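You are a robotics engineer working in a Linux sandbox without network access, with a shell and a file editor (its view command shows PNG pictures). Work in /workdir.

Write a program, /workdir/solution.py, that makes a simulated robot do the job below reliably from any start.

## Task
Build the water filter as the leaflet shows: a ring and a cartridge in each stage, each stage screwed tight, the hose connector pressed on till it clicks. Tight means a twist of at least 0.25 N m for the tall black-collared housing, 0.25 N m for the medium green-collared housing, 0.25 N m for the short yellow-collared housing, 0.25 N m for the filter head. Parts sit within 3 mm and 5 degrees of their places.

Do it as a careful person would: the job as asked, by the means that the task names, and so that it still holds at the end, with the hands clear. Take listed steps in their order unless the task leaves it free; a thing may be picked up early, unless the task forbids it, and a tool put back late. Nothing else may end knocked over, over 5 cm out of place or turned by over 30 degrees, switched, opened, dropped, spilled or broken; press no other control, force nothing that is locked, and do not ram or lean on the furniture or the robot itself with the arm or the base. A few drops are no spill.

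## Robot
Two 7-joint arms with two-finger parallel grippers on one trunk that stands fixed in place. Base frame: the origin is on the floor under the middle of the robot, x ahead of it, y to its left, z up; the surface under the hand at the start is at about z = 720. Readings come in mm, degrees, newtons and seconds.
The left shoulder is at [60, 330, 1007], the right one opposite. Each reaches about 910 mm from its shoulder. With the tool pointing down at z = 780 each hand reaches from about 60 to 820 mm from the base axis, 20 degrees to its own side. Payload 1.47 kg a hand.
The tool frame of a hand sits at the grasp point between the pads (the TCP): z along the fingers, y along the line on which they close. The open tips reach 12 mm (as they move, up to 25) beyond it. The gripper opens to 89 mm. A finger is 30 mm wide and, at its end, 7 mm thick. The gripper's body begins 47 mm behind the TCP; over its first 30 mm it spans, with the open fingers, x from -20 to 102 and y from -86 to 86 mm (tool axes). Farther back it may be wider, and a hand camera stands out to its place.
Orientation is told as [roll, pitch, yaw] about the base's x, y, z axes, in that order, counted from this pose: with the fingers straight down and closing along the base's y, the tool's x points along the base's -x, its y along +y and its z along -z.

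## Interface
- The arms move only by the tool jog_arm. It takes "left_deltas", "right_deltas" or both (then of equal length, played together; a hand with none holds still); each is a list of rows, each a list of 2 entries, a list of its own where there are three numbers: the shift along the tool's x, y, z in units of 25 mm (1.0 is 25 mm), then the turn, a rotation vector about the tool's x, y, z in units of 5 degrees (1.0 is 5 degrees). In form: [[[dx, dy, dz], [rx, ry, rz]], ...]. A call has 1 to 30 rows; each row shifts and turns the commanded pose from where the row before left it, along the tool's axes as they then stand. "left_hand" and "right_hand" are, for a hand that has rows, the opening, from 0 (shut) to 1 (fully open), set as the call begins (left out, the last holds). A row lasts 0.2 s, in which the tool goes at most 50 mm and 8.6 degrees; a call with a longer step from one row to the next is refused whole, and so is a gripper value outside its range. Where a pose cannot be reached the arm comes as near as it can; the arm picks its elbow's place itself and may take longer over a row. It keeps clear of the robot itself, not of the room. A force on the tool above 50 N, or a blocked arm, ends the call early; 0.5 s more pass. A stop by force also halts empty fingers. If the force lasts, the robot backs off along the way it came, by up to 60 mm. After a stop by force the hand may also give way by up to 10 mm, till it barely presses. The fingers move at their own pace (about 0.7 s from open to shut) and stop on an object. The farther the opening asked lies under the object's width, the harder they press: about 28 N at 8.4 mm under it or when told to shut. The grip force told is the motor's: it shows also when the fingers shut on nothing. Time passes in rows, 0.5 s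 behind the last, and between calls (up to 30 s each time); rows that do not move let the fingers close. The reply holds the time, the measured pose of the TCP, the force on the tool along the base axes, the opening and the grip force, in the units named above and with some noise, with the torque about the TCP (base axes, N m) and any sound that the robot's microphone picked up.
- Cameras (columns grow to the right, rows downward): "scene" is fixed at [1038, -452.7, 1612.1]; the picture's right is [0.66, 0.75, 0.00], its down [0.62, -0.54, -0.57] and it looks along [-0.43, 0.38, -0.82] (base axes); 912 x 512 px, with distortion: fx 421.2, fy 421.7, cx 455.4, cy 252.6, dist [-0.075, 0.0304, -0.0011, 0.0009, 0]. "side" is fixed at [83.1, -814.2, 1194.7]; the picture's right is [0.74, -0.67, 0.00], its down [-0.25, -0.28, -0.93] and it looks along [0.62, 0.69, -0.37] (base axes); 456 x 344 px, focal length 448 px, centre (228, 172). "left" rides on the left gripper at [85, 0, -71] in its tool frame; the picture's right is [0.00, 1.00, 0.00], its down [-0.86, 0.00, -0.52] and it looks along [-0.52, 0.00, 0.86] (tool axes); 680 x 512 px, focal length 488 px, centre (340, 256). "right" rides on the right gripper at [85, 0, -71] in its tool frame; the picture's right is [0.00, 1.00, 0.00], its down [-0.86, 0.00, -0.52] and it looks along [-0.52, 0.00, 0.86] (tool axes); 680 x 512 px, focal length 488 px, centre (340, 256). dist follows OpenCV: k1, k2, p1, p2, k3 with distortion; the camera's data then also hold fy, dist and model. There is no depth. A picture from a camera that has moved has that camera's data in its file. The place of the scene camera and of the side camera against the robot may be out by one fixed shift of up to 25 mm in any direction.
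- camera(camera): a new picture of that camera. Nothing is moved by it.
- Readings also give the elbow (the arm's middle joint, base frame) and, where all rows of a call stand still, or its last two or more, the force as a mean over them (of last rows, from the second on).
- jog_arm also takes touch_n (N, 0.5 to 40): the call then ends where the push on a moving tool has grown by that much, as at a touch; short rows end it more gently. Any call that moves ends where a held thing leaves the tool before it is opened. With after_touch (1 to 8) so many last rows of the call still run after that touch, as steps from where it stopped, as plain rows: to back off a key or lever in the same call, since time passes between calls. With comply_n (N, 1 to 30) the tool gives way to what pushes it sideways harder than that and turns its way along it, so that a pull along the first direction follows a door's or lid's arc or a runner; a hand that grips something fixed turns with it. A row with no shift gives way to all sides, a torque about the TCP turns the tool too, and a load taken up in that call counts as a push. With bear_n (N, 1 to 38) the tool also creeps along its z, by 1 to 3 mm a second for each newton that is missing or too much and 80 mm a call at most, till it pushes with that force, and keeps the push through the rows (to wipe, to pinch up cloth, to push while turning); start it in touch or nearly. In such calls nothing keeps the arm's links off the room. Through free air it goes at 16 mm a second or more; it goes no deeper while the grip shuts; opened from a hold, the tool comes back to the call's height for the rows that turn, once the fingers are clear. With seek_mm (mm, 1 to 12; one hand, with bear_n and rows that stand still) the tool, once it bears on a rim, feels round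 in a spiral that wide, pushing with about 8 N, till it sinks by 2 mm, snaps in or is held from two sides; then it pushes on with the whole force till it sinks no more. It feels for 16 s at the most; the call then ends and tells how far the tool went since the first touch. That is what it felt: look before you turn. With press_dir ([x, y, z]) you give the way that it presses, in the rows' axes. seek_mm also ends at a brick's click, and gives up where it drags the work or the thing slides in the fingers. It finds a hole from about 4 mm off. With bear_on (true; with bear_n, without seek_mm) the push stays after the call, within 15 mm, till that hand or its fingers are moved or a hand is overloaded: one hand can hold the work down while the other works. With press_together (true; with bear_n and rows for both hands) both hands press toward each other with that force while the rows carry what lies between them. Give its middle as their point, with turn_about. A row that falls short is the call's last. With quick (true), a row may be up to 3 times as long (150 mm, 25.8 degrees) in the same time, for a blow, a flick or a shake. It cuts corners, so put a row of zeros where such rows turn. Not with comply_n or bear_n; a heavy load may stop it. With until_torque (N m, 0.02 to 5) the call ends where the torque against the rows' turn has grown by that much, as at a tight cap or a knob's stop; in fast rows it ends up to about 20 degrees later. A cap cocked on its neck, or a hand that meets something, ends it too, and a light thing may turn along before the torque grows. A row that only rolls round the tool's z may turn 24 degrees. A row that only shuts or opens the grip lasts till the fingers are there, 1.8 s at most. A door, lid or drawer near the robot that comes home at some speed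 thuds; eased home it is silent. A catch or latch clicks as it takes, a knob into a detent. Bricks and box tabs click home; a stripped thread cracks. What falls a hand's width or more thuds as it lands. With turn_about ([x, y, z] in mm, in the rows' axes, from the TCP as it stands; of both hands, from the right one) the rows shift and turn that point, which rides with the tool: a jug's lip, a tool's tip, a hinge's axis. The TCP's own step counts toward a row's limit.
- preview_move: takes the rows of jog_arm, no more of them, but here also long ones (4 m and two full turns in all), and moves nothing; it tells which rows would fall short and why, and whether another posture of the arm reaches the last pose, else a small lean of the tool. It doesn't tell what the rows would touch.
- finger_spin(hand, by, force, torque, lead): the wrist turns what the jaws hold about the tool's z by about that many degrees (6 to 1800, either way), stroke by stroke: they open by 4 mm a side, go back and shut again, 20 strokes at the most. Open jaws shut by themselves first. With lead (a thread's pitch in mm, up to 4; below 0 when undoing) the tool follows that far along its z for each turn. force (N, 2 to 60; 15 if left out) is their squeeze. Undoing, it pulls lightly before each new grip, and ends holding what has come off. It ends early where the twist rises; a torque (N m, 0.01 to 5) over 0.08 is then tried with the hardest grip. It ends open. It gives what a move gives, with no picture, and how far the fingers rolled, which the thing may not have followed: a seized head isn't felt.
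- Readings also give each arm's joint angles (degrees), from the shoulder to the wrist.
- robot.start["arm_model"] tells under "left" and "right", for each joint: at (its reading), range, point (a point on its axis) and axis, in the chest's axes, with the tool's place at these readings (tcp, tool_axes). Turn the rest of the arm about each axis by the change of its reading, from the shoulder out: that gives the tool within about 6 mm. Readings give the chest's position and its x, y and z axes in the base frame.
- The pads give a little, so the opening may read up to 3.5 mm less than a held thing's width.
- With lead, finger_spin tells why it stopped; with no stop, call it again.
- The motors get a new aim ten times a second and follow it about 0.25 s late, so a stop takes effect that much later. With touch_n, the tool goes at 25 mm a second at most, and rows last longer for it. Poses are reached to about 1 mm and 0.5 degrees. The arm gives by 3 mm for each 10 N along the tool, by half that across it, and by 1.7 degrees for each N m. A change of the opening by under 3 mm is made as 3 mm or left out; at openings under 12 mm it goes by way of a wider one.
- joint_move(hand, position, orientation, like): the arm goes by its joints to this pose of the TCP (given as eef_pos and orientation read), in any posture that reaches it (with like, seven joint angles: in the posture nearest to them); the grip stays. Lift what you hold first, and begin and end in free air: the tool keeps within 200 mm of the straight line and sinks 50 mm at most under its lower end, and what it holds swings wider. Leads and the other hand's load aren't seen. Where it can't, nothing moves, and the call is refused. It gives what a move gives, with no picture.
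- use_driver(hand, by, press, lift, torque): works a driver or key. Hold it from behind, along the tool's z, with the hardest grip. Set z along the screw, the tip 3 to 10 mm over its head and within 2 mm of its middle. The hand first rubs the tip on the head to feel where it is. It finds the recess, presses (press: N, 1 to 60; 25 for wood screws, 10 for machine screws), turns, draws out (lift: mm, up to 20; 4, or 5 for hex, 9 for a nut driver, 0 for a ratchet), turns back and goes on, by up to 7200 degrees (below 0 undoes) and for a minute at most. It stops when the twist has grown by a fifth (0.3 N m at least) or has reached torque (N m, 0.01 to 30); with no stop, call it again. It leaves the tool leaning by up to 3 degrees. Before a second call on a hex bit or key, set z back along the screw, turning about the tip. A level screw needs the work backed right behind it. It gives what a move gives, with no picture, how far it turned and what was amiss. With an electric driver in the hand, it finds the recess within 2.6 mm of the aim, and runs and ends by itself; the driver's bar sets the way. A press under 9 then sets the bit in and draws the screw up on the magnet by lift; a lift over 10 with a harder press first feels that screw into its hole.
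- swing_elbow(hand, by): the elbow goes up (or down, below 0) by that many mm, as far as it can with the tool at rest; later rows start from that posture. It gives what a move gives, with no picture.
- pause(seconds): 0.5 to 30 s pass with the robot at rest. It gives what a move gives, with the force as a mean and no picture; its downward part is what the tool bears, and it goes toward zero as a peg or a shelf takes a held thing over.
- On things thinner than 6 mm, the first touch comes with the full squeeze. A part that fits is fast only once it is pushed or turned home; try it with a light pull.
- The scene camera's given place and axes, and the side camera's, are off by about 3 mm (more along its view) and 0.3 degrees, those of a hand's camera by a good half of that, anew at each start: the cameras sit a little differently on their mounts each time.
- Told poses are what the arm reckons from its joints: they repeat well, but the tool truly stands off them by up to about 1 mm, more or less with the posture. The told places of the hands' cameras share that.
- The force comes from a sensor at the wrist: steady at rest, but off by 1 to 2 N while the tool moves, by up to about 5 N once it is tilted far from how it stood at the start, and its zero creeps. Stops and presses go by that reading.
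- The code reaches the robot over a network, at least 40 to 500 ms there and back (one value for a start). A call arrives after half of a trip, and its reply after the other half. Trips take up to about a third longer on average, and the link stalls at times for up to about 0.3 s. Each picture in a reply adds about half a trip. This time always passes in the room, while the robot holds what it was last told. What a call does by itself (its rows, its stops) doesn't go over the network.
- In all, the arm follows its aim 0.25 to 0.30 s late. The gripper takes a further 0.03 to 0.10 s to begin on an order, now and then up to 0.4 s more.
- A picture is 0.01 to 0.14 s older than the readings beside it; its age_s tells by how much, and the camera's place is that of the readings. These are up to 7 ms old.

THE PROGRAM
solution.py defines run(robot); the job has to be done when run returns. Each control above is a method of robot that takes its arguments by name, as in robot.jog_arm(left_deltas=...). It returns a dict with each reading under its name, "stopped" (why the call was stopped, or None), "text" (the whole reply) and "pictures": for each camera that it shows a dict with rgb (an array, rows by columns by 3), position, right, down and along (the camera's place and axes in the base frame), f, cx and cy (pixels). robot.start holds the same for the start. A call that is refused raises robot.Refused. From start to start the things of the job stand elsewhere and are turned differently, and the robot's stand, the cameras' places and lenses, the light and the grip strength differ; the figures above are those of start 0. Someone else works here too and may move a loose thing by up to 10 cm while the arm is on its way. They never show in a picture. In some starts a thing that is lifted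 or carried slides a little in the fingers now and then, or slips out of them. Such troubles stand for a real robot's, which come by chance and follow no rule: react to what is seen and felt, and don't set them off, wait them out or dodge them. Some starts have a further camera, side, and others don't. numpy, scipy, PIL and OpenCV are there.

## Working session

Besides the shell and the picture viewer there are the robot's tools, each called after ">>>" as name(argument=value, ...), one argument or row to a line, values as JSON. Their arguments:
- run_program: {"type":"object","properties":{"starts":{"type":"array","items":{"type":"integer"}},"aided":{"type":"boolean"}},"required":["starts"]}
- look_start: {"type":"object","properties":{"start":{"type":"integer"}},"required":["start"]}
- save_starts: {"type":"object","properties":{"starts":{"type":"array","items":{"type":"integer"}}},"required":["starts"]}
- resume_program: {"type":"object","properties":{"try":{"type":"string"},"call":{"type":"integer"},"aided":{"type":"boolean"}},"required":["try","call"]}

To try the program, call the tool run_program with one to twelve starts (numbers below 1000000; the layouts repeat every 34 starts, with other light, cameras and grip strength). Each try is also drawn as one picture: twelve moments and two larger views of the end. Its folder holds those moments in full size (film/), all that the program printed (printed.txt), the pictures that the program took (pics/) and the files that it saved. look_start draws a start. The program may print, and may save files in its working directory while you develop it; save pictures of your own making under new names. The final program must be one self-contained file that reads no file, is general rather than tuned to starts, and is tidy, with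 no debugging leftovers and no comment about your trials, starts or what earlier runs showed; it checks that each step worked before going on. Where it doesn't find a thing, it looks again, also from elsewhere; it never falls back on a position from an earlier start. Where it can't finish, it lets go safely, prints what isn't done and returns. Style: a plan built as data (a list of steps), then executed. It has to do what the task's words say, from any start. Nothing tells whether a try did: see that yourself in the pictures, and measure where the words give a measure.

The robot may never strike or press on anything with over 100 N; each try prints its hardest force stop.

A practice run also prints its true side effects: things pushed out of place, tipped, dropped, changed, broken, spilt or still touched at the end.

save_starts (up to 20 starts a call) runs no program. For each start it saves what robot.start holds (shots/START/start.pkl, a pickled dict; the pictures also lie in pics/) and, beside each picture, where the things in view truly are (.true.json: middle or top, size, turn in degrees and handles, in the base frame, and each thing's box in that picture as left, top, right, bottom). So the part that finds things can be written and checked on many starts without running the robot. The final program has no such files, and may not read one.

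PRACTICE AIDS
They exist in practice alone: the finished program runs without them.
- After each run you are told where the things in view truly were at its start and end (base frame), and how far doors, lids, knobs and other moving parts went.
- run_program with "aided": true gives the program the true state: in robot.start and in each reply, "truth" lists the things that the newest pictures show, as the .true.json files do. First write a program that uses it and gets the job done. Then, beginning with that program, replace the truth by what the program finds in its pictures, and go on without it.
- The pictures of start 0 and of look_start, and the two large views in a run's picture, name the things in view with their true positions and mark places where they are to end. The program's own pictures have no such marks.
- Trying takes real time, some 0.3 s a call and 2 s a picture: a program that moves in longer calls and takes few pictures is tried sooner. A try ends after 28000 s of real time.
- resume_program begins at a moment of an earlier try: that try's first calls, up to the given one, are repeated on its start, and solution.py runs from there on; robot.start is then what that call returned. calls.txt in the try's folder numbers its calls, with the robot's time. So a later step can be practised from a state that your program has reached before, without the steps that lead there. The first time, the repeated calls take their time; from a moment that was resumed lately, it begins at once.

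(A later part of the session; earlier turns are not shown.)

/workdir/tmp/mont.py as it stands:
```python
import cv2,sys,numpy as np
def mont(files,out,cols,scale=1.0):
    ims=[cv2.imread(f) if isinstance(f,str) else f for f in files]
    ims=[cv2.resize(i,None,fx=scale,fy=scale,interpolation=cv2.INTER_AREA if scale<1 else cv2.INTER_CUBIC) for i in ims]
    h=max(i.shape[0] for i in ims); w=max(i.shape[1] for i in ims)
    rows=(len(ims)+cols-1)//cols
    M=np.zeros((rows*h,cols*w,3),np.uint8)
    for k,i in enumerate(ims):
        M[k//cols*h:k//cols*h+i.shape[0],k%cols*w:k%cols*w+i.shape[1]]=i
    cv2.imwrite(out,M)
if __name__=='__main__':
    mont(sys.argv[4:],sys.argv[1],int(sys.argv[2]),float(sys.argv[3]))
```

View /workdir/tmp/m.png

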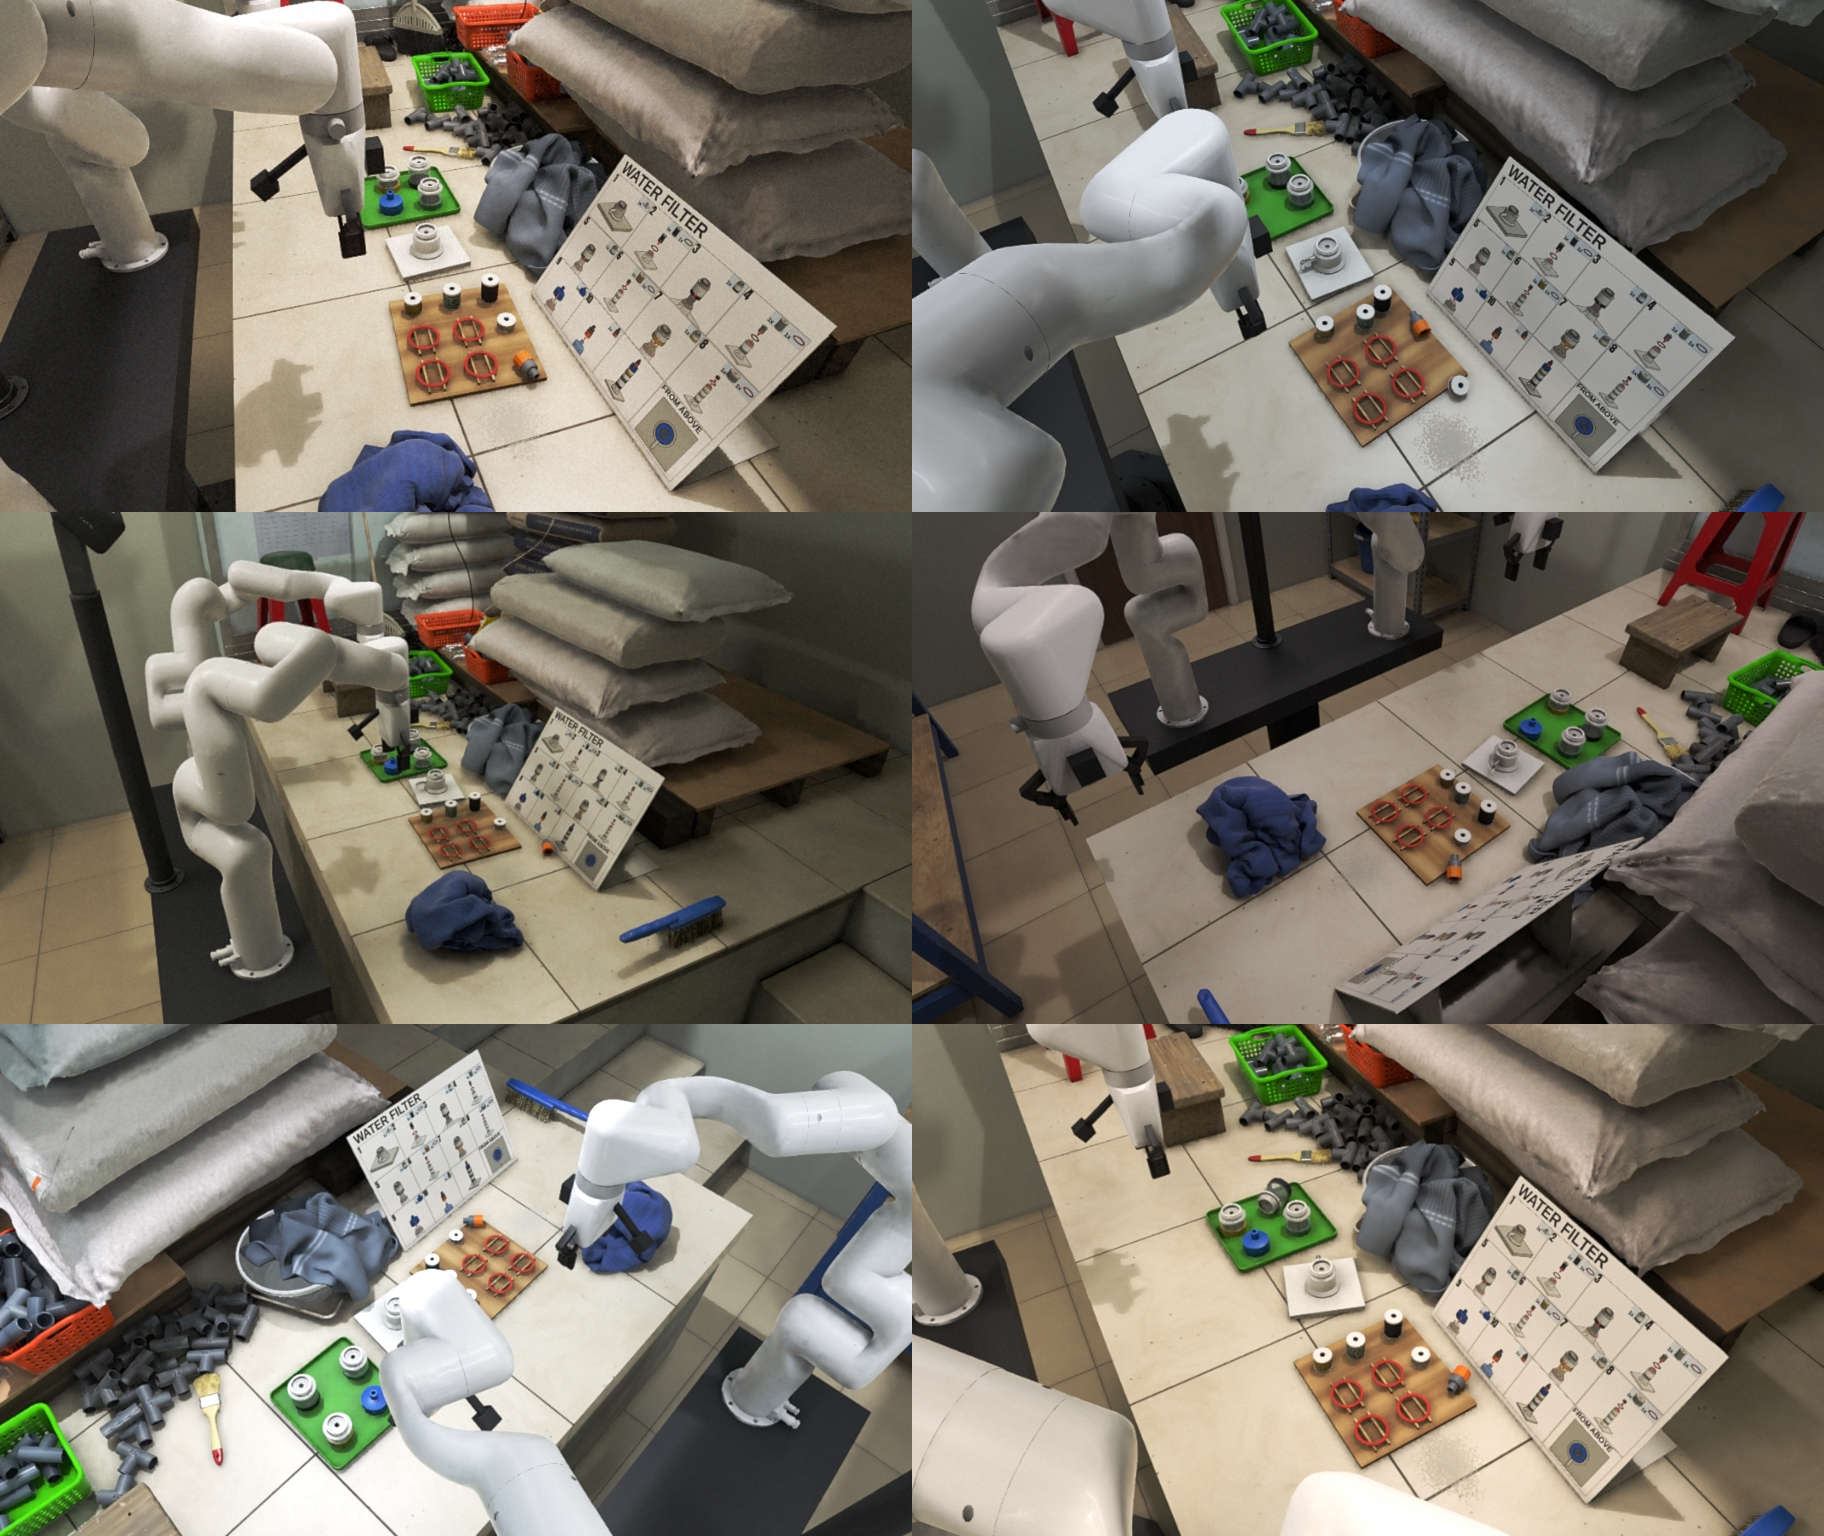

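```bash
cd /workdir; mkdir -p dev; cat > dev/lib0.py <<'E'
import numpy as np, cv2, pickle, json
from scipy.spatial.transform import Rotation as Rot
DOWN=np.diag([-1.,1.,-1.])
def rpy(r=0,p=0,y=0): return Rot.from_euler('xyz',[r,p,y],degrees=True).as_matrix()@DOWN
class B:
    def __init__(s,robot): s.r=robot; s.last=robot.start; s.n=0
    def call(s,name,**k):
        s.last=getattr(s.r,name)(**k); return s.last
    def pose(s,h): return np.array(s.last[h+'_eef_pos'],float), rpy(*s.last[h+'_orientation'])
    def rows(s,h,p,R,v=40,w=8):
        p0,R0=s.pose(h)
        if R is None: R=R0
        p=np.array(p,float)
        rv=Rot.from_matrix(R0.T@R).as_rotvec(degrees=True)
        n=int(max(1,np.ceil(np.linalg.norm(p-p0)/v),np.ceil(np.linalg.norm(rv)/w)))
        out=[]
        for i in range(n):
            Ri=R0@Rot.from_rotvec(rv*i/n,degrees=True).as_matrix()
            out.append([list(map(float,Ri.T@(p-p0)/n/25)),list(map(float,rv/n/5))])
        return out
    def go(s,h,p,R=None,v=40,w=8,grip=None,**k):
        rows=s.rows(h,p,R,v,w)
        if grip is not None: k[h+'_hand']=grip/89.
        for i in range(0,len(rows),30):
            r=s.call('jog_arm',**{h+'_deltas':rows[i:i+30]},**k)
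            if r['stopped']: break
        return r
    def snap(s,cam,name):
        r=s.r.camera(camera=cam); p=r['pictures'][cam]
        pickle.dump((p,r.get('truth')),open(name+'.pkl','wb'))
        return r
    def show(s,h,tag=''):
        r=s.last; print(tag,r['time_s'],r[h+'_eef_pos'],r[h+'_orientation'],'F',r[h+'_contact_force'],'T',r[h+'_ft_torque'],'w',r[h+'_width'],r[h+'_finger_force'],r[h+'_joint angles'],r['stopped'])
E
cat > dev/e1.py <<'E'
def run(robot):
    b=B(robot)
    r=b.go('right',[620,-290,1000],rpy(0,-35,0)); print(r['text'], list(r.keys()), list(r['pictures']))
    r=b.snap('right','leaf0'); print(r['text'], list(r.keys()))
    for i,(y,z,x) in enumerate([(-190,960,760),(-390,960,760),(-390,860,720),(-190,860,720)]):
        b.go('right',[x,y,z],rpy(0,-35,0)); b.show('right'); b.snap('right','leaf%d'%(i+1))
    b.go('right',[620,-200,880],rpy()); b.show('right'); b.snap('right','board')
    b.go('right',[562,-196,790],rpy()); b.show('right'); b.snap('right','ring')
    b.go('right',[560,-121,810],rpy()); b.show('right'); b.snap('right','cart')
    b.go('right',[750,-342,800],rpy()); b.show('right'); b.snap('right','conn')
    b.go('right',[560,-250,950],rpy()); b.show('right')
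    b.go('left',[666,36,900],rpy()); b.show('left'); b.snap('left','foot0')
    b.go('left',[666,36,825],rpy()); b.show('left'); b.snap('left','foot1')
    b.go('left',[560,36,830],rpy(0,-35,0)); b.show('left'); b.snap('left','foot2')
    b.go('left',[500,230,830],rpy(0,-35,0)); b.show('left'); b.snap('left','tray0')
    b.go('left',[630,230,880],rpy()); b.show('left'); b.snap('left','tray1')
    b.go('left',[700,273,830],rpy()); b.show('left'); b.snap('left','tray2')
    b.go('left',[700,200,840],rpy(0,0,70)); b.show('left'); b.snap('left','tray3')
E
cat dev/lib0.py dev/e1.py > solution.py
```

```text
(no output)
```

>>> run_program(
  starts=[0],
  aided=true,
)

```text
start 0: the program ran to its end; ended at 42 s after 33 calls; force stops 0; side effects: none; picture: runs/003_start0/film.png
truly, at the start (base frame, mm): filter foot middle [666.0, 36.0, 752.0], turned -85.0 degrees; sealing ring middle [562.0, -196.0, 739.0], turned -91.0 degrees; carbon cartridge middle [700.0, -125.0, 753.0], turned -91.0 degrees; sealing ring middle [560.0, -274.0, 739.0], turned -91.0 degrees; zeolite cartridge middle [626.0, -109.0, 749.0], turned -110.0 degrees; sealing ring middle [640.0, -198.0, 739.0], turned -91.0 degrees; felt cartridge middle [560.0, -121.0, 745.0], turned -91.0 degrees; sealing ring middle [638.0, -276.0, 739.0], turned -91.0 degrees; mesh cartridge middle [706.0, -200.0, 739.0], turned -91.0 degrees; tall black-collared housing middle [705.0, 273.0, 751.0], turned 167.0 degrees; medium green-collared housing middle [682.0, 184.0, 753.0], turned -90.0 degrees; short yellow-collared housing middle [574.0, 296.0, 749.0], turned -102.0 degrees; filter head middle [578.0, 184.0, 747.0], turned -90.0 degrees; hose connector middle [794.0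, -342.0, 734.0], turned 138.0 degrees; cartridge board middle [627.0, -203.0, 728.0], turned -91.0 degrees; blue t-shirt middle [463.0, -506.0, 765.0], its own corners (two of the hem, then the upper outer ends) [[563.0, -550.0, 722.0], [530.0, -531.0, 721.0], [560.0, -466.0, 750.0], [560.0, -481.0, 724.0]], the middle of its top edge [405.0, -484.0, 798.0], 12% lying open
truly, at the end (base frame, mm): filter foot middle [666.0, 36.0, 752.0], turned -85.0 degrees; sealing ring middle [562.0, -196.0, 739.0], turned -91.0 degrees; carbon cartridge middle [700.0, -125.0, 753.0], turned -91.0 degrees; sealing ring middle [560.0, -274.0, 739.0], turned -91.0 degrees; zeolite cartridge middle [626.0, -109.0, 749.0], turned -110.0 degrees; sealing ring middle [640.0, -198.0, 739.0], turned -91.0 degrees; felt cartridge middle [560.0, -121.0, 745.0], turned -91.0 degrees; sealing ring middle [638.0, -276.0, 739.0], turned -91.0 degrees; mesh cartridge middle [706.0, -200.0, 739.0], turned -91.0 degrees; tall black-collared housing middle [705.0, 273.0, 751.0], turned 167.0 degrees; medium green-collared housing middle [682.0, 184.0, 753.0], turned -90.0 degrees; short yellow-collared housing middle [574.0, 296.0, 749.0], turned -102.0 degrees; filter head middle [578.0, 184.0, 747.0], turned -90.0 degrees; hose connector middle [794.0, -342.0, 734.0], turned 138.0 degrees; green housing tray middle [630.0, 230.0, 728.0], turned -90.0 degrees; small pipe tee middle [906.0, 254.0, 733.0], turned 122.0 degrees
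'chest position', 'chest axes', 'truth', 'pictures'] []
taken ['stopped', 'text', 'taken', 'truth', 'pictures']
 4.1 [761.2, -190.3, 960.0] [0.0, -35.0, -0.2] F [0.5, 1.7, -0.3] T [-0.22, 0.02, -0.16] w 88.8 0.1 [-35.3, 50.3, 68.6, 89.1, -77.0, 49.9, -125.8] None
 6.4 [759.1, -389.2, 960.3] [0.1, -35.3, -0.1] F [-0.4, 1.9, 0.5] T [-0.23, 0.01, -0.15] w 88.8 0.1 [-59.4, 52.8, 73.4, 94.0, -72.2, 43.1, -145.6] None
 8.4 [719.6, -391.0, 858.9] [0.3, -34.8, 0.1] F [-0.1, 1.4, 0.3] T [-0.18, 0.0, -0.12] w 88.8 0.1 [-62.3, 54.7, 65.4, 105.1, -85.2, 32.4, -134.2] None
 11.2 [720.7, -189.6, 859.8] [-0.4, -34.8, 0.3] F [-0.6, 1.8, 0.3] T [-0.21, -0.04, -0.14] w 88.8 0.0 [-38.3, 53.1, 64.2, 101.5, -91.2, 43.0, -111.6] None
 13.7 [620.1, -199.7, 879.7] [0.0, -0.1, 0.0] F [-0.1, 0.0, 0.1] T [0.02, -0.01, 0.0] w 88.8 0.1 [-40.6, 53.4, 75.0, 95.2, -53.5, 74.8, -135.3] None
 15.7 [561.4, -195.5, 789.8] [0.1, -0.1, -0.1] F [-0.2, 0.0, 0.1] T [0.01, -0.03, 0.0] w 88.8 0.1 [-45.8, 55.1, 71.4, 112.3, -61.1, 62.5, -126.5] None
 17.5 [561.1, -120.8, 809.9] [0.1, 0.0, -0.1] F [-0.2, -0.1, 0.0] T [0.04, -0.03, 0.0] w 88.8 0.0 [-34.8, 54.7, 71.1, 106.4, -58.1, 65.2, -121.5] None
 20.4 [749.7, -341.7, 800.3] [0.3, 0.1, 0.0] F [0.0, 0.3, 0.1] T [-0.01, 0.0, 0.0] w 88.8 0.0 [-28.1, 70.9, 60.2, 56.6, -56.6, 77.7, -160.3] None
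 24.0 [561.3, -250.1, 949.9] [-0.4, 0.0, -0.1] F [-0.2, -0.1, -0.1] T [0.01, -0.02, 0.0] w 88.8 0.1 [-60.7, 42.9, 88.8, 106.9, -44.6, 77.1, -139.7] None
 26.8 [665.4, 36.2, 899.4] [0.0, 0.1, 0.0] F [0.1, 0.3, -0.4] T [-0.05, 0.0, -0.01] w 88.8 0.1 [32.3, 46.5, -11.3, 60.9, 8.5, 73.4, -158.0] None
 28.6 [666.7, 35.5, 826.4] [0.0, 0.0, 0.0] F [0.5, 0.1, 0.3] T [-0.02, 0.07, 0.0] w 88.8 0.0 [33.4, 50.3, -12.3, 66.7, 10.6, 64.0, -159.2] None
 31.1 [559.8, 36.0, 829.3] [-0.1, -35.1, 0.1] F [0.1, 0.7, 1.1] T [-0.1, 0.12, -0.05] w 88.8 0.2 [78.8, 29.8, -47.2, 128.0, -14.1, 3.0, -124.9] None
 33.6 [499.5, 229.7, 830.2] [-0.2, -35.1, 0.1] F [-0.1, 0.7, 1.2] T [-0.07, 0.1, -0.05] w 88.8 0.0 [89.7, 16.9, -79.6, 156.9, -28.1, -16.7, -134.7] None
 36.0 [631.0, 229.9, 879.7] [0.3, 0.2, -0.1] F [0.3, 0.4, -0.3] T [-0.06, 0.03, 0.0] w 88.8 0.2 [23.4, 26.7, -15.8, 97.0, 8.0, 57.7, -175.3] None
 38.7 [700.1, 272.8, 830.4] [0.1, 0.1, 0.0] F [0.3, 0.2, -0.3] T [-0.03, 0.04, 0.0] w 88.8 0.0 [5.8, 41.9, -0.9, 79.6, 0.6, 58.6, -175.2] None
 41.8 [699.7, 200.3, 839.9] [-0.2, 0.0, 70.2] F [0.0, 0.2, -0.1] T [-0.02, 0.01, 0.01] w 88.8 0.1 [19.2, 43.7, -11.2, 75.7, 8.8, 61.3, -103.1] None
```

```bash
cd /workdir; ls runs runs/003_start0 runs/003_start0/pics; head -c 3000 runs/003_start0/printed.txt; head -20 runs/003_start0/calls.txt | cut -c1-200
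```

```text
runs:
003_start0

runs/003_start0:
board.pkl
calls.txt
cart.pkl
conn.pkl
film
film.png
foot0.pkl
foot1.pkl
foot2.pkl
leaf0.pkl
leaf1.pkl
leaf2.pkl
leaf3.pkl
leaf4.pkl
pics
printed.txt
ring.pkl
solution.py
tray0.pkl
tray1.pkl
tray2.pkl
tray3.pkl

runs/003_start0/pics:
000_left.json
000_left.png
000_right.json
000_right.png
000_scene.json
000_scene.png
000_side.json
000_side.png
002_right.json
002_right.png
004_right.json
004_right.png
007_right.json
007_right.png
009_right.json
009_right.png
011_right.json
011_right.png
014_right.json
014_right.png
016_right.json
016_right.png
019_right.json
019_right.png
021_right.json
021_right.png
025_left.json
025_left.png
027_left.json
027_left.png
030_left.json
030_left.png
032_left.json
032_left.png
034_left.json
034_left.png
037_left.json
037_left.png
040_left.json
040_left.png
time_s: 1.8
left_eef_pos: [409.7, 215.1, 1076.6]
left_orientation: [0.0, 0.0, 0.0]
left_contact_force: [0.0, 0.1, 0.2]
left_ft_torque: [-0.02, 0.0, 0.01]
left_width: 88.8
left_finger_force: 0.1
left_joint angles: [37.1, -22.3, -15.2, 120.1, -5.8, 81.6, -156.2]
left_elbow: [17.1, 380.0, 1296.9]
right_eef_pos: [619.8, -289.7, 1000.5]
right_orientation: [-0.1, -35.0, 0.3]
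right_contact_force: [0.0, 1.9, 0.2]
right_ft_torque: [-0.24, 0.03, -0.15]
right_width: 88.8
right_finger_force: 0.1
right_joint angles: [-84.0, 39.4, 99.3, 123.7, -70.3, 43.7, -128.9]
right_elbow: [129.9, -502.9, 1239.0]
right joints allow a turn about the tool's z of: [340.0, -50.0]
chest position: [-0.2, -0.0, 1007.0]
chest axes: [[1.0, -0.0001, 0.0], [0.0001, 1.0, 0.0], [0.0, 0.0, 1.0]] ['stopped', 'text', 'time_s', 'left_eef_pos', 'left_orientation', 'left_contact_force', 'left_ft_torque', 'left_width', 'left_finger_force', 'left_joint angles', 'left_elbow', 'right_eef_pos', 'right_orientation', 'right_contact_force', 'right_ft_torque', 'right_width', 'right_finger_force', 'right_joint angles', 'right_elbow', "right joints allow a turn about the tool's z of", 'chest position', 'chest axes', 'truth', 'pictures'] []
taken ['stopped', 'text', 'taken', 'truth', 'pictures']
 4.1 [761.2, -190.3, 960.0] [0.0, -35.0, -0.2] F [0.5, 1.7, -0.3] T [-0.22, 0.02, -0.16] w 88.8 0.1 [-35.3, 50.3, 68.6, 89.1, -77.0, 49.9, -125.8] None
 6.4 [759.1, -389.2, 960.3] [0.1, -35.3, -0.1] F [-0.4, 1.9, 0.5] T [-0.23, 0.01, -0.15] w 88.8 0.1 [-59.4, 52.8, 73.4, 94.0, -72.2, 43.1, -145.6] None
 8.4 [719.6, -391.0, 858.9] [0.3, -34.8, 0.1] F [-0.1, 1.4, 0.3] T [-0.18, 0.0, -0.12] w 88.8 0.1 [-62.3, 54.7, 65.4, 105.1, -85.2, 32.4, -134.2] None
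 11.2 [720.7, -189.6, 859.8] [-0.4, -34.8, 0.3] F [-0.6, 1.8, 0.3] T [-0.21, -0.04, -0.14] w 88.8 0.0 [-38.3, 53.1, 64.2, 101.5, -91.2, 43.0, -111.6] None
 13.7 [620.1, -199.7, 879.7] [0.0, -0.1, 0.0] F [-0.1, 0.0, 0.1] T [0.02, -0.01, 0.0] w 88.8 0.1 [-40.6, 53.4, 75.0, 95.2, -53.5, 74.8, -135.3] None
 15.7 [561.4, -195.5, 789.8] [0.1, -0.1, -0.1] F [-0.2, 0.0, 0.1] T [0.01, -0.03, 0.0] w 88.8 0.1 [-45.8, 55.1, 71.4, 112.3, -61.1, 62.5, -126.5] None
 17.5 [561.1, -120.8, 809.9] [0.1, 0.0, -0.1] F [-0.2, -0.1, 0.0] T [0.04, -0.03, 0.0] w 88.8 0.0 [-34.8, 54.7, 71.1, 106.4, -58.1, 65.2, -121.5] None
 20.4 [749.7, -341.7, 800.3] [0.3, 0.1, 0.0] F [0.0, 0.3, 0.1] T [-0.01, 0.0, 0.0] w 88.8 0.0 [-28.1, 70.9, 60.2, 56.6, -56.6, 77.7, -160.3] None
 24.0 [561.3, -250.1, 949.9] [-0.4, 0.0, -0.1] F [-0.2, -0.1, -0.1] T [0.01, -0.02, 0.0] w 88.8 0.1 [-60.7, 42.9, 88.8, 106.9, -44.6, 77.1, -139.7] None
 26.8 [665.4, 36.2, 899.4] [0.0, 0.1, 0.0] F [0.1, 0.3, -0.4] T [-0.05, 0.0, -0.01] w 88.8 0.1 [32.3, 46.5, -11.3, 60.9, 8.5, 73.4, -158.0] None
 28.6 [666.7, 35.5, 826.4] [0.0, 0.0, 0.0] F [0.5, 0.1, 0.3] T [-0.02, 0.07, 0.0] w 88.8 0.0 [33.4, 50.3, -12.3, 66.7, 10.6, 64.0, -159.2] None
 31.1 [559.8, 36.0, 829.3] [-0.1, -35.1, 0.1] F [0.1, 0.7, 1.1] T [-0.1, 0.12, -0.05] w 88.81 1.8 s jog_arm
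2 2.0 s camera
3 4.1 s jog_arm
4 4.4 s camera
5 6.4 s jog_arm
6 6.7 s camera
7 8.4 s jog_arm
8 8.8 s camera
9 11.2 s jog_arm
10 11.5 s camera
11 13.7 s jog_arm
12 14.0 s camera
13 15.7 s jog_arm
14 15.9 s camera
15 17.5 s jog_arm
16 17.8 s camera
17 20.4 s jog_arm
18 20.7 s camera
19 24.0 s jog_arm
20 26.8 s jog_arm
```

```bash
cd /workdir; cat > tmp/a.py <<'E'
import cv2,sys
sys.path.insert(0,'tmp')
from mont import mont
ims=[cv2.imread(f'runs/003_start0/pics/{n}_right.png')[::-1,::-1].copy() for n in ['002','004','007','009','011']]
mont(ims[:1],'tmp/m0.png',1,2.0)
mont([ims[1],ims[2],ims[4],ims[3]],'tmp/m.png',2,1.3)
E
python3 tmp/a.py
```

```text
(no output)
```

View /workdir/tmp/m0.png

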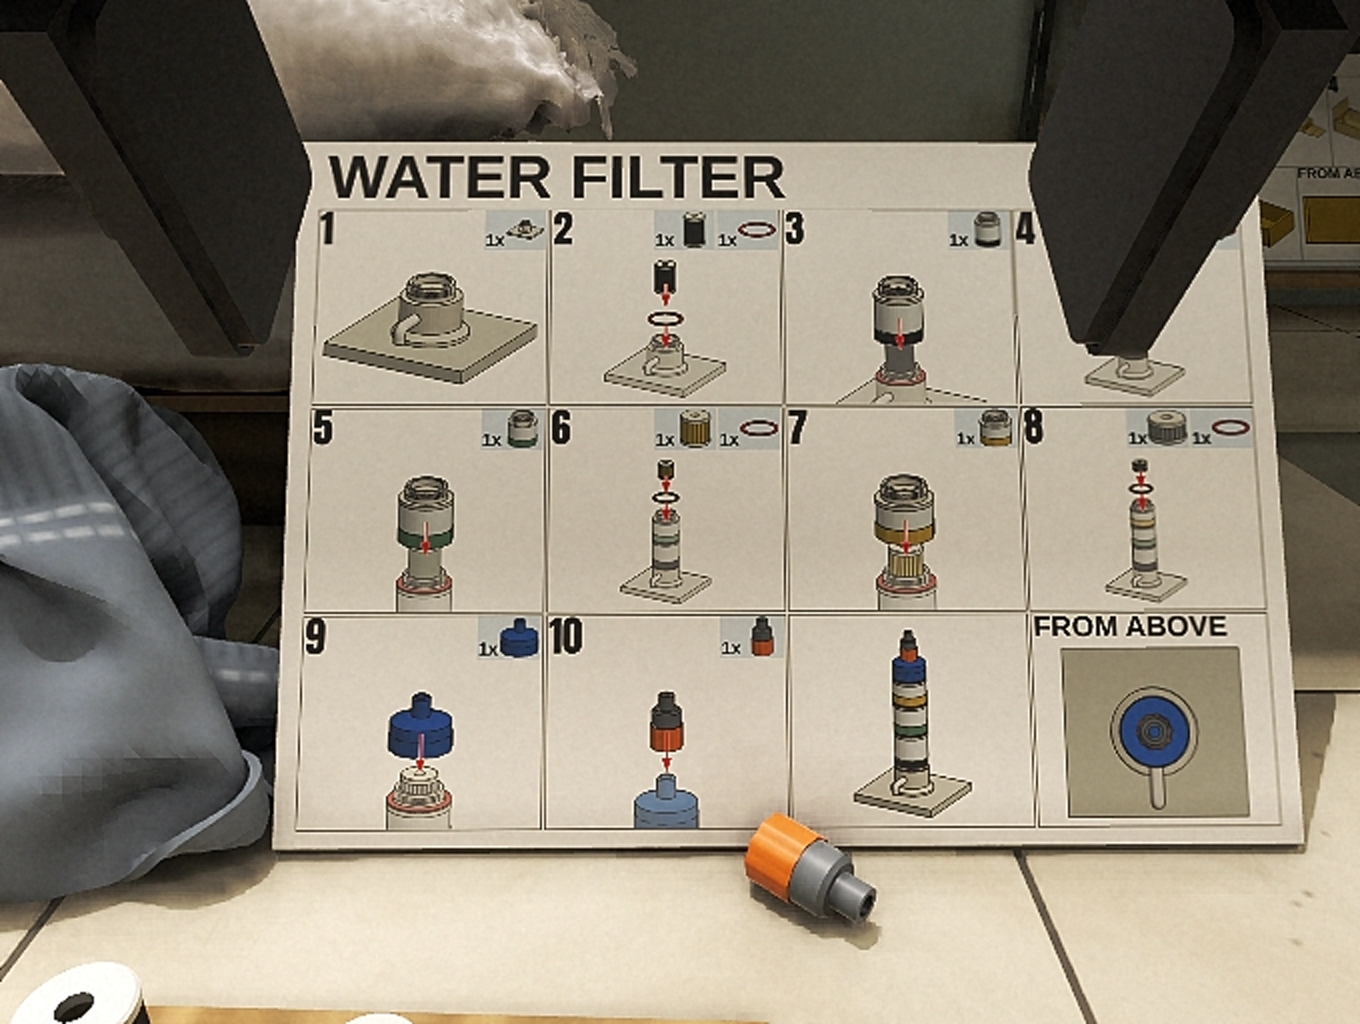

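View /workdir/tmp/m.png

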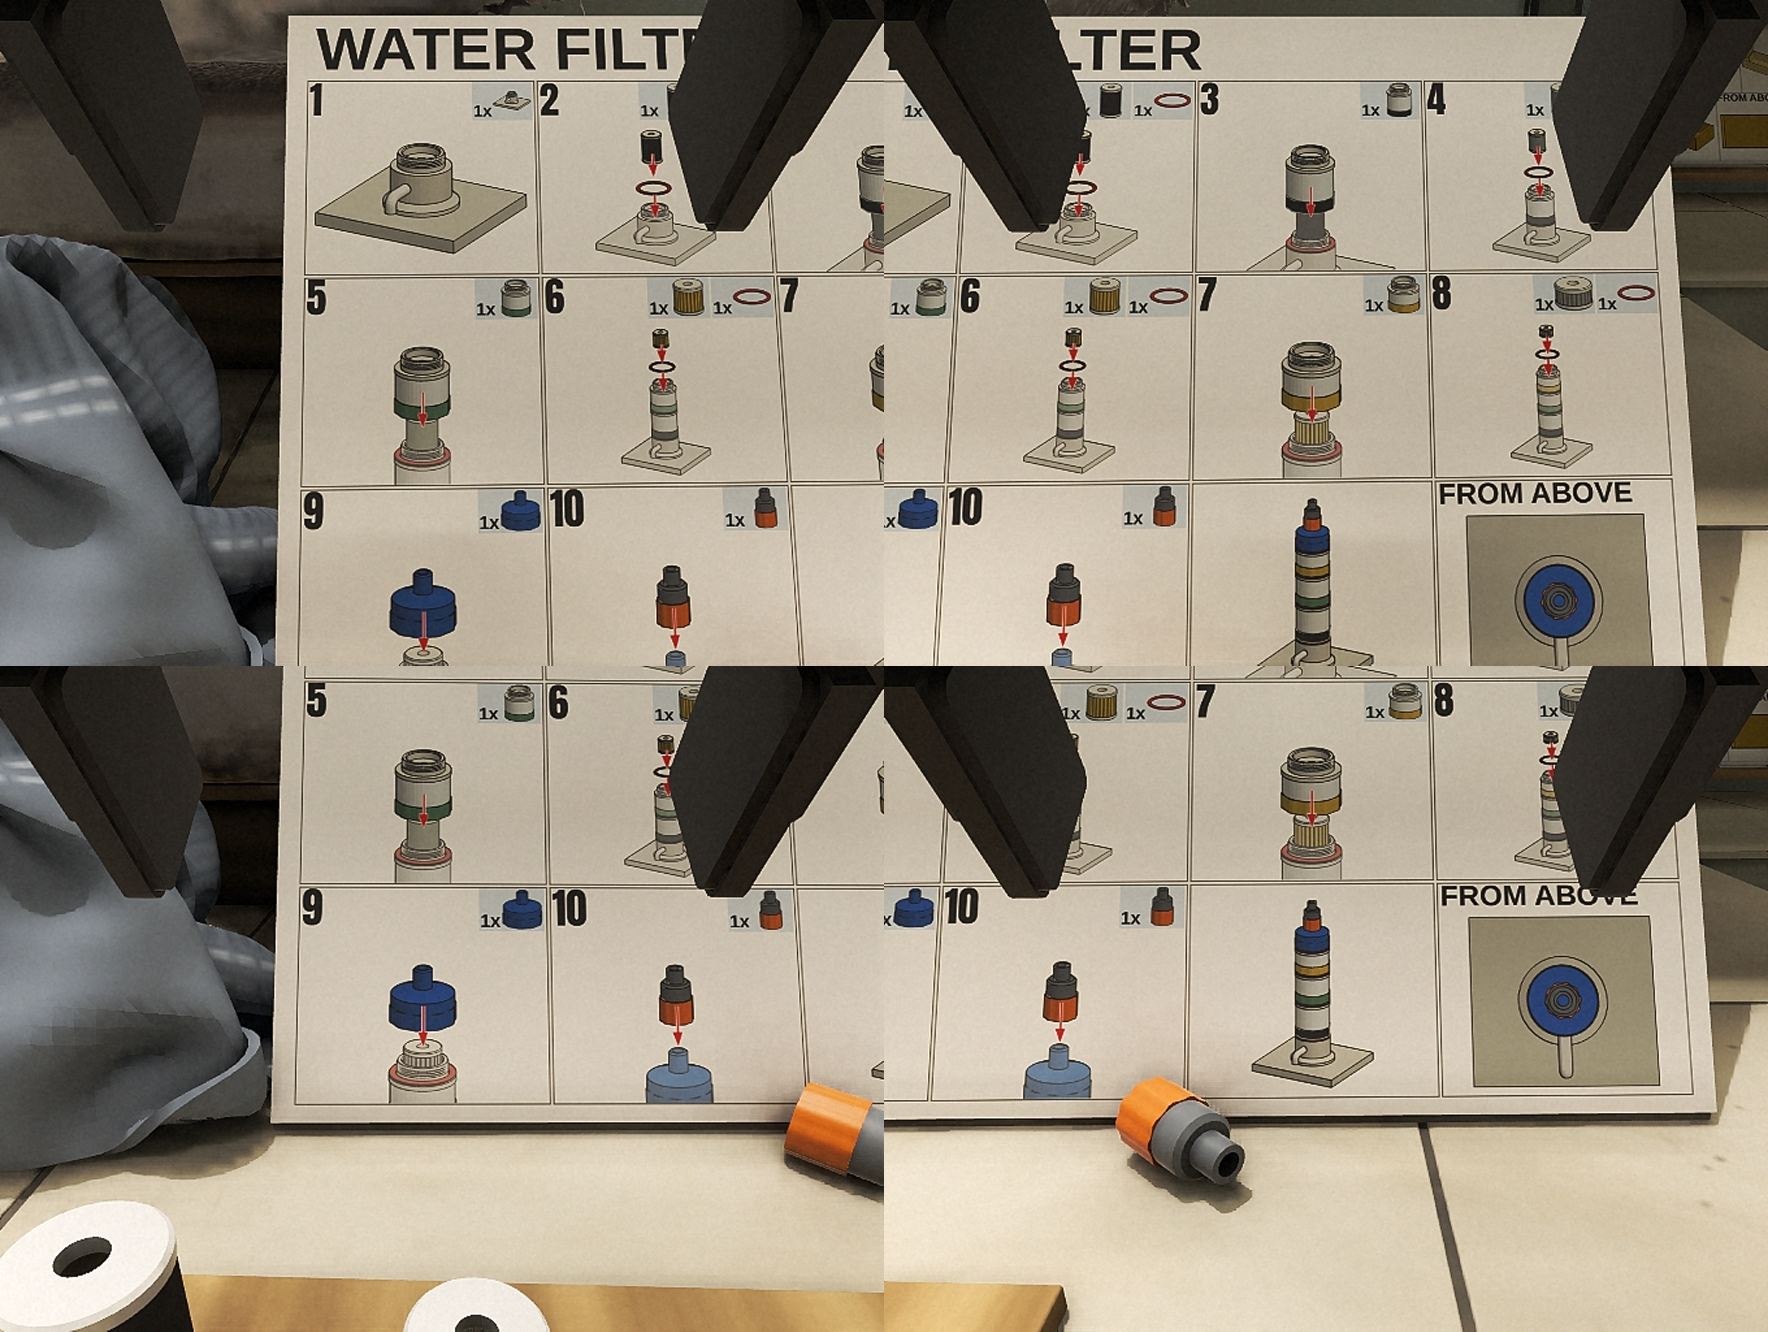

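```bash
cd /workdir; P=runs/003_start0/pics; python3 tmp/mont.py tmp/m0.png 2 1.2 $P/014_right.png $P/016_right.png $P/019_right.png $P/021_right.png; python3 tmp/mont.py tmp/m.png 3 1.0 $P/027_left.png $P/030_left.png $P/032_left.png $P/034_left.png $P/037_left.png $P/040_left.png
```

```text
(no output)
```

View /workdir/tmp/m0.png

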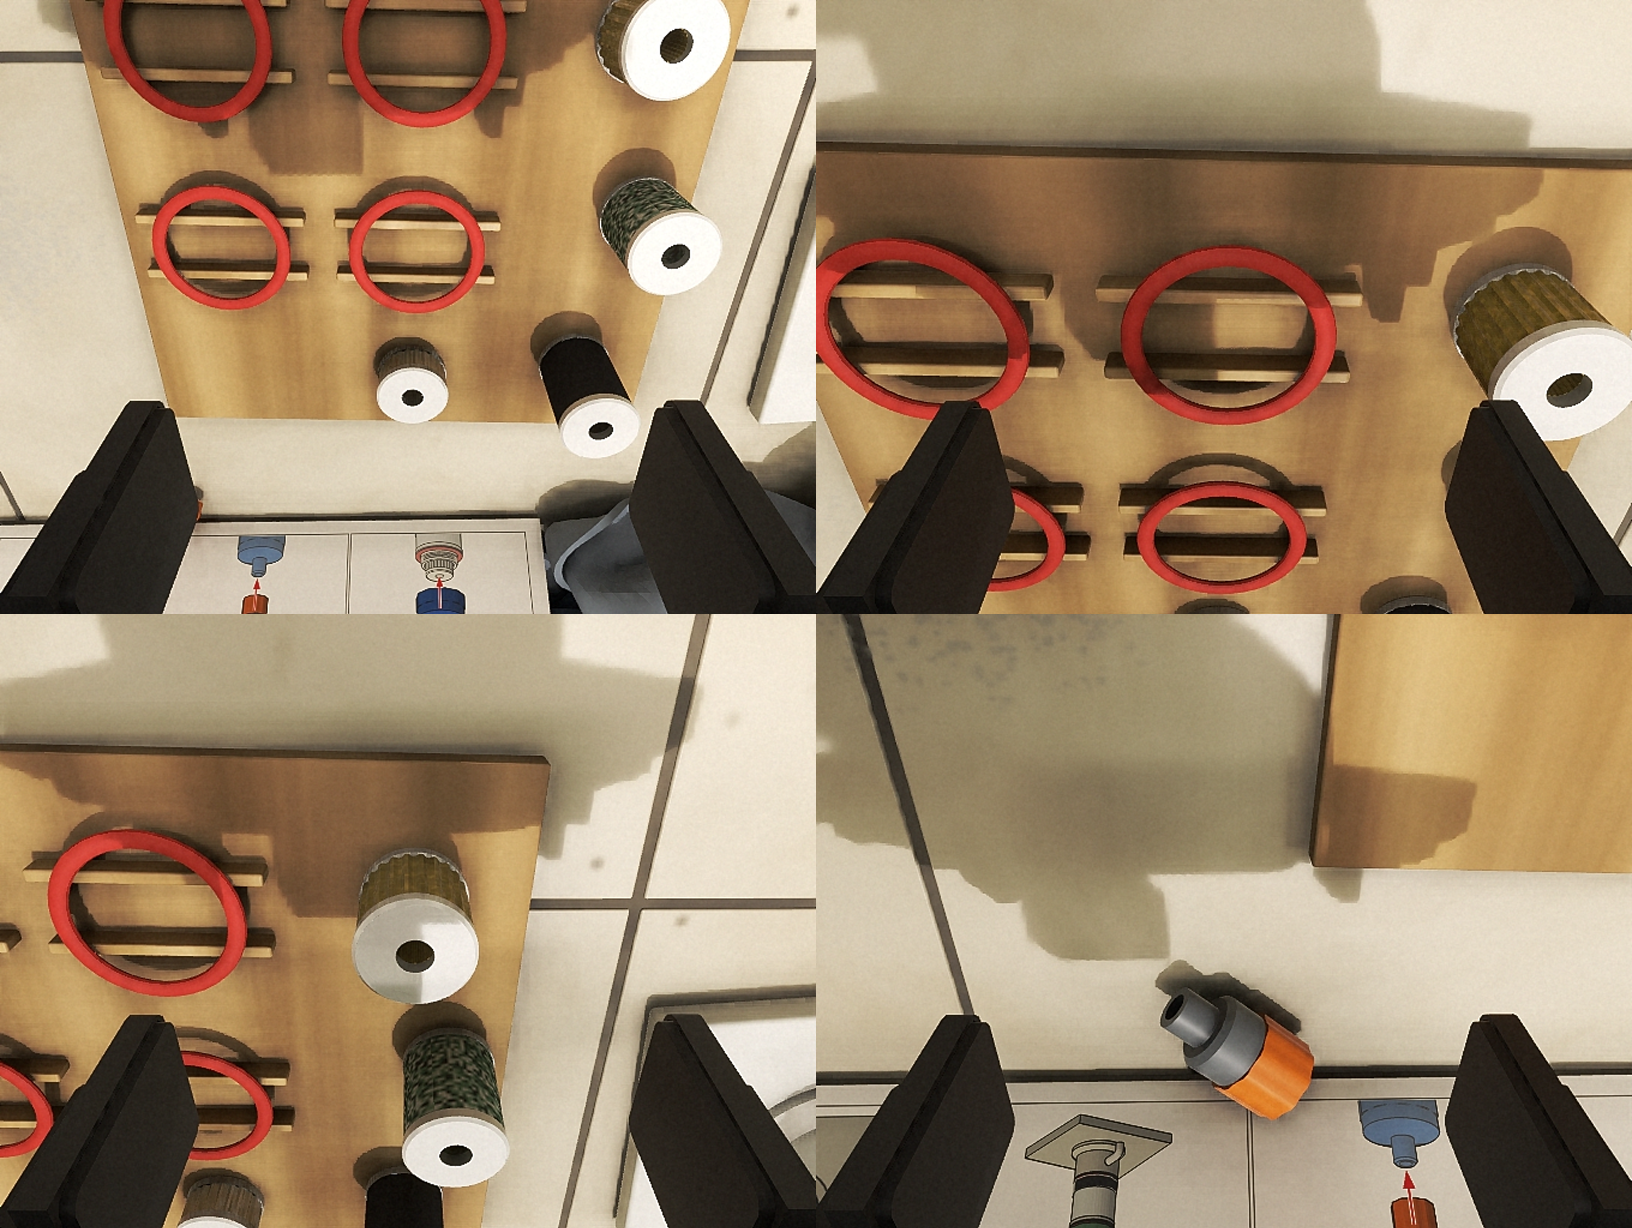

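View /workdir/tmp/m.png

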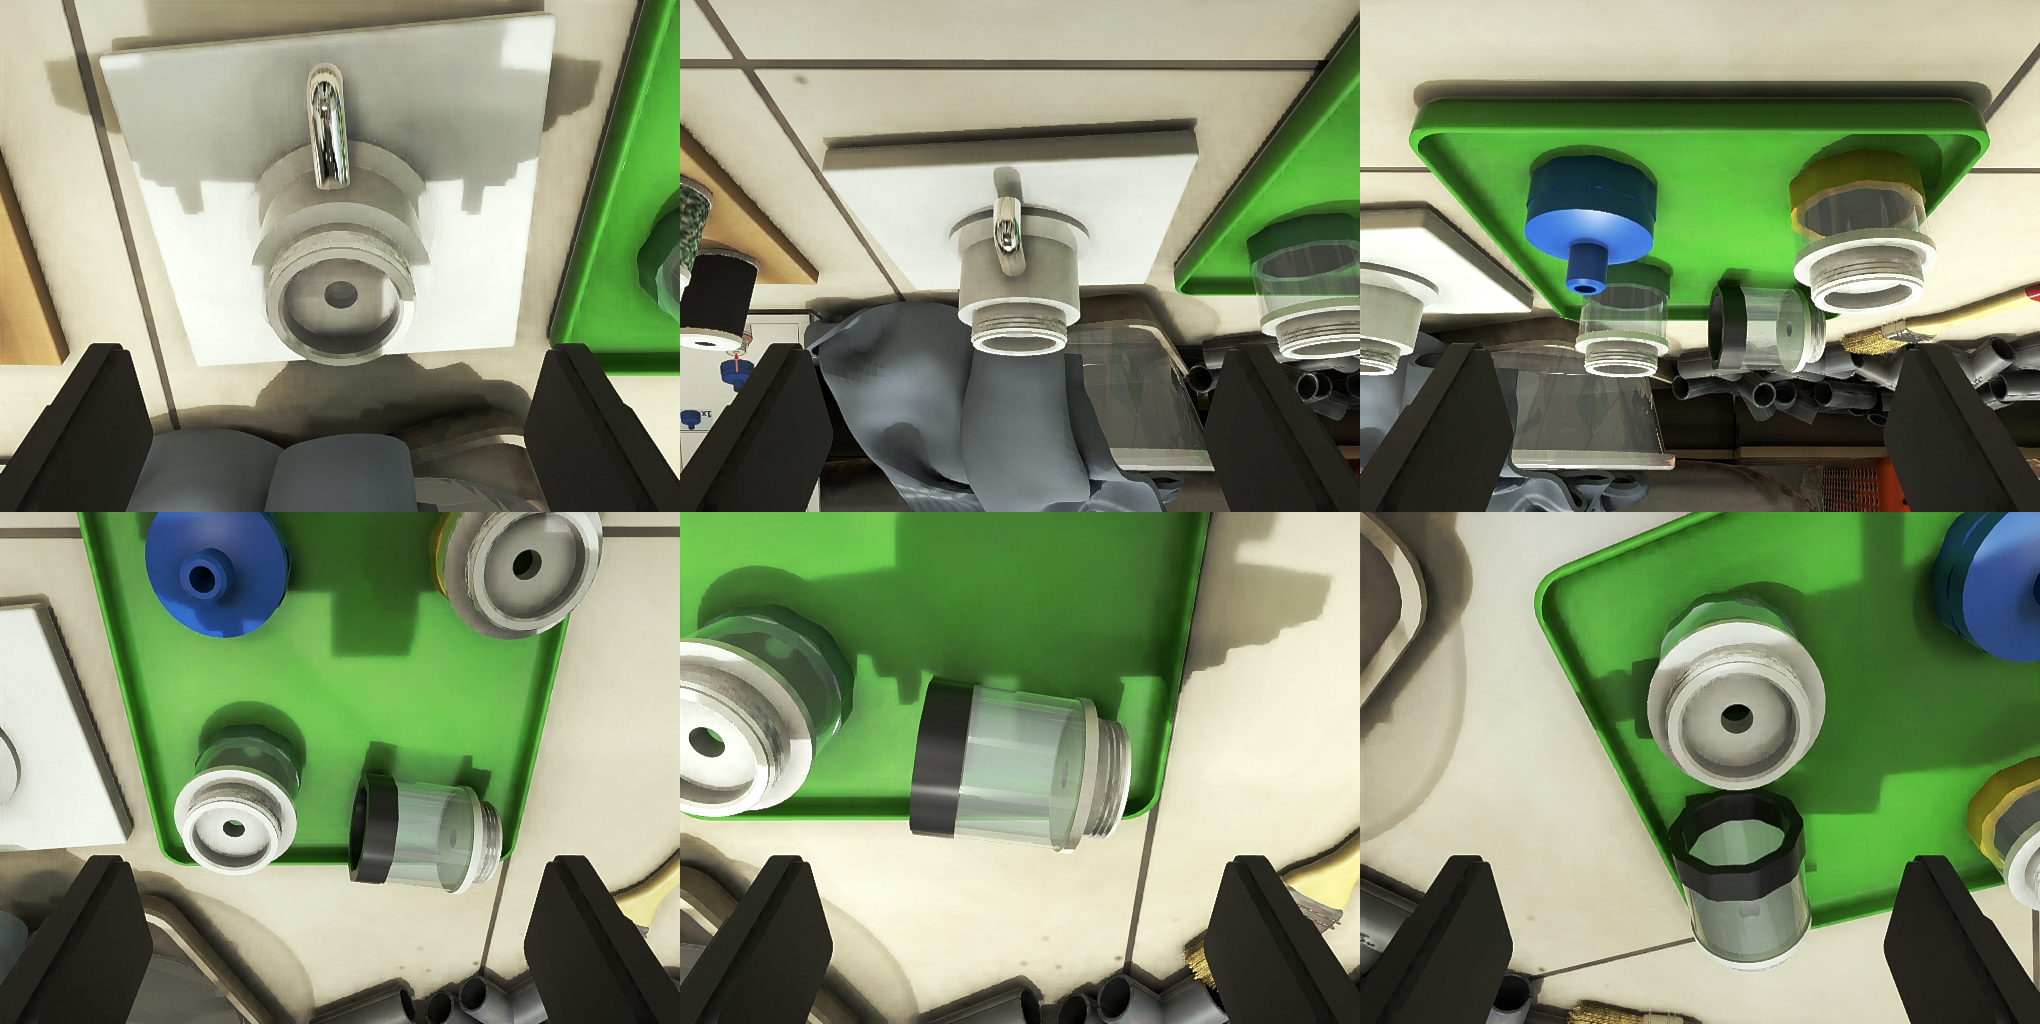

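```bash
cd /workdir; cat > tmp/vz.py <<'E'
import numpy as np, cv2, pickle, json, sys
sys.path.insert(0,'/workdir/tmp')
from mont import mont
def load(f):
    if f.endswith('.pkl'): return pickle.load(open(f,'rb'))[0]
    p=json.load(open(f[:-4]+'.json')); p={k:(np.array(v) if isinstance(v,list) else v) for k,v in p.items()}
    p['rgb']=cv2.imread(f)[:,:,::-1].copy(); return p
def proj(p,X):
    d=np.asarray(X,float)-p['position']
    z=d@p['along']
    return np.stack([p['cx']+p['f']*(d@p['right'])/z,p['cy']+p['f']*(d@p['down'])/z],-1)
def circ(c,a,r,n=72):
    a=np.array(a,float); a/=np.linalg.norm(a)
    u=np.cross(a,[0,1,0.01]); u/=np.linalg.norm(u); v=np.cross(a,u)
    t=np.linspace(0,2*np.pi,n,endpoint=False)
    return np.array(c)+r*(np.outer(np.cos(t),u)+np.outer(np.sin(t),v))
def crop(p,box,s,curves=(),grid=True):
    x0,y0,x1,y1=box
    im=cv2.resize(p['rgb'][y0:y1,x0:x1,::-1].copy(),None,fx=s,fy=s,interpolation=cv2.INTER_CUBIC)
    for C in curves:
        for u,v in proj(p,C):
            cv2.circle(im,(int((u-x0)*s),int((v-y0)*s)),1,(255,0,255),-1)
    if grid:
        for x in range((x0+19)//20*20,x1,20):
            cv2.line(im,(int((x-x0)*s),0),(int((x-x0)*s),8),(0,0,255)); cv2.putText(im,str(x),(int((x-x0)*s)-10,20),0,.4,(0,0,255))
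        for y in range((y0+19)//20*20,y1,20):
            cv2.line(im,(0,int((y-y0)*s)),(8,int((y-y0)*s)),(0,0,255)); cv2.putText(im,str(y),(10,int((y-y0)*s)+4),0,.4,(0,0,255))
    return im
E
cat > tmp/a.py <<'E'
from vz import *
R='runs/003_start0/'
def rev(c,a,prof): 
    a=np.array(a,float)
    return [circ(np.array(c)+a*h,a,r) for r,h in prof]
foot=rev([666,36,720],[0,0,1],[(21,65),(17,65),(27,53),(21,53),(17,57),(5,57),(27,16),(34,16)])
ya=np.radians(167-90); a=np.array([np.cos(ya),np.sin(ya),0])
tall=rev(np.array([705,273,751])-33.5*a,a,[(27.5,0),(27.5,14),(27,52),(27,55),(21,55),(21,67)])
ims=[crop(load(R+'foot1.pkl'),(230,130,450,380),3,foot),crop(load(R+'foot2.pkl'),(255,180,420,370),4,foot),crop(load(R+'tray2.pkl'),(220,130,460,380),3,tall)]
mont(ims,'tmp/m.png',3)
print(pickle.load(open(R+'tray2.pkl','rb'))[1][:2])
E
python3 tmp/a.py
```

```text
[{'name': 'filter foot', 'centre': [666.0, 36.0, 752.0], 'size': [140.0, 130.0, 65.0], 'yaw': -85.0, 'tilt': 0, 'foot_top_z': [720.0, 785.0]}, {'name': 'sealing ring', 'centre': [562.0, -196.0, 739.0], 'size': [55.0, 55.0, 4.0], 'yaw': -91.0, 'tilt': 0, 'foot_top_z': [737.0, 740.0]}]
```

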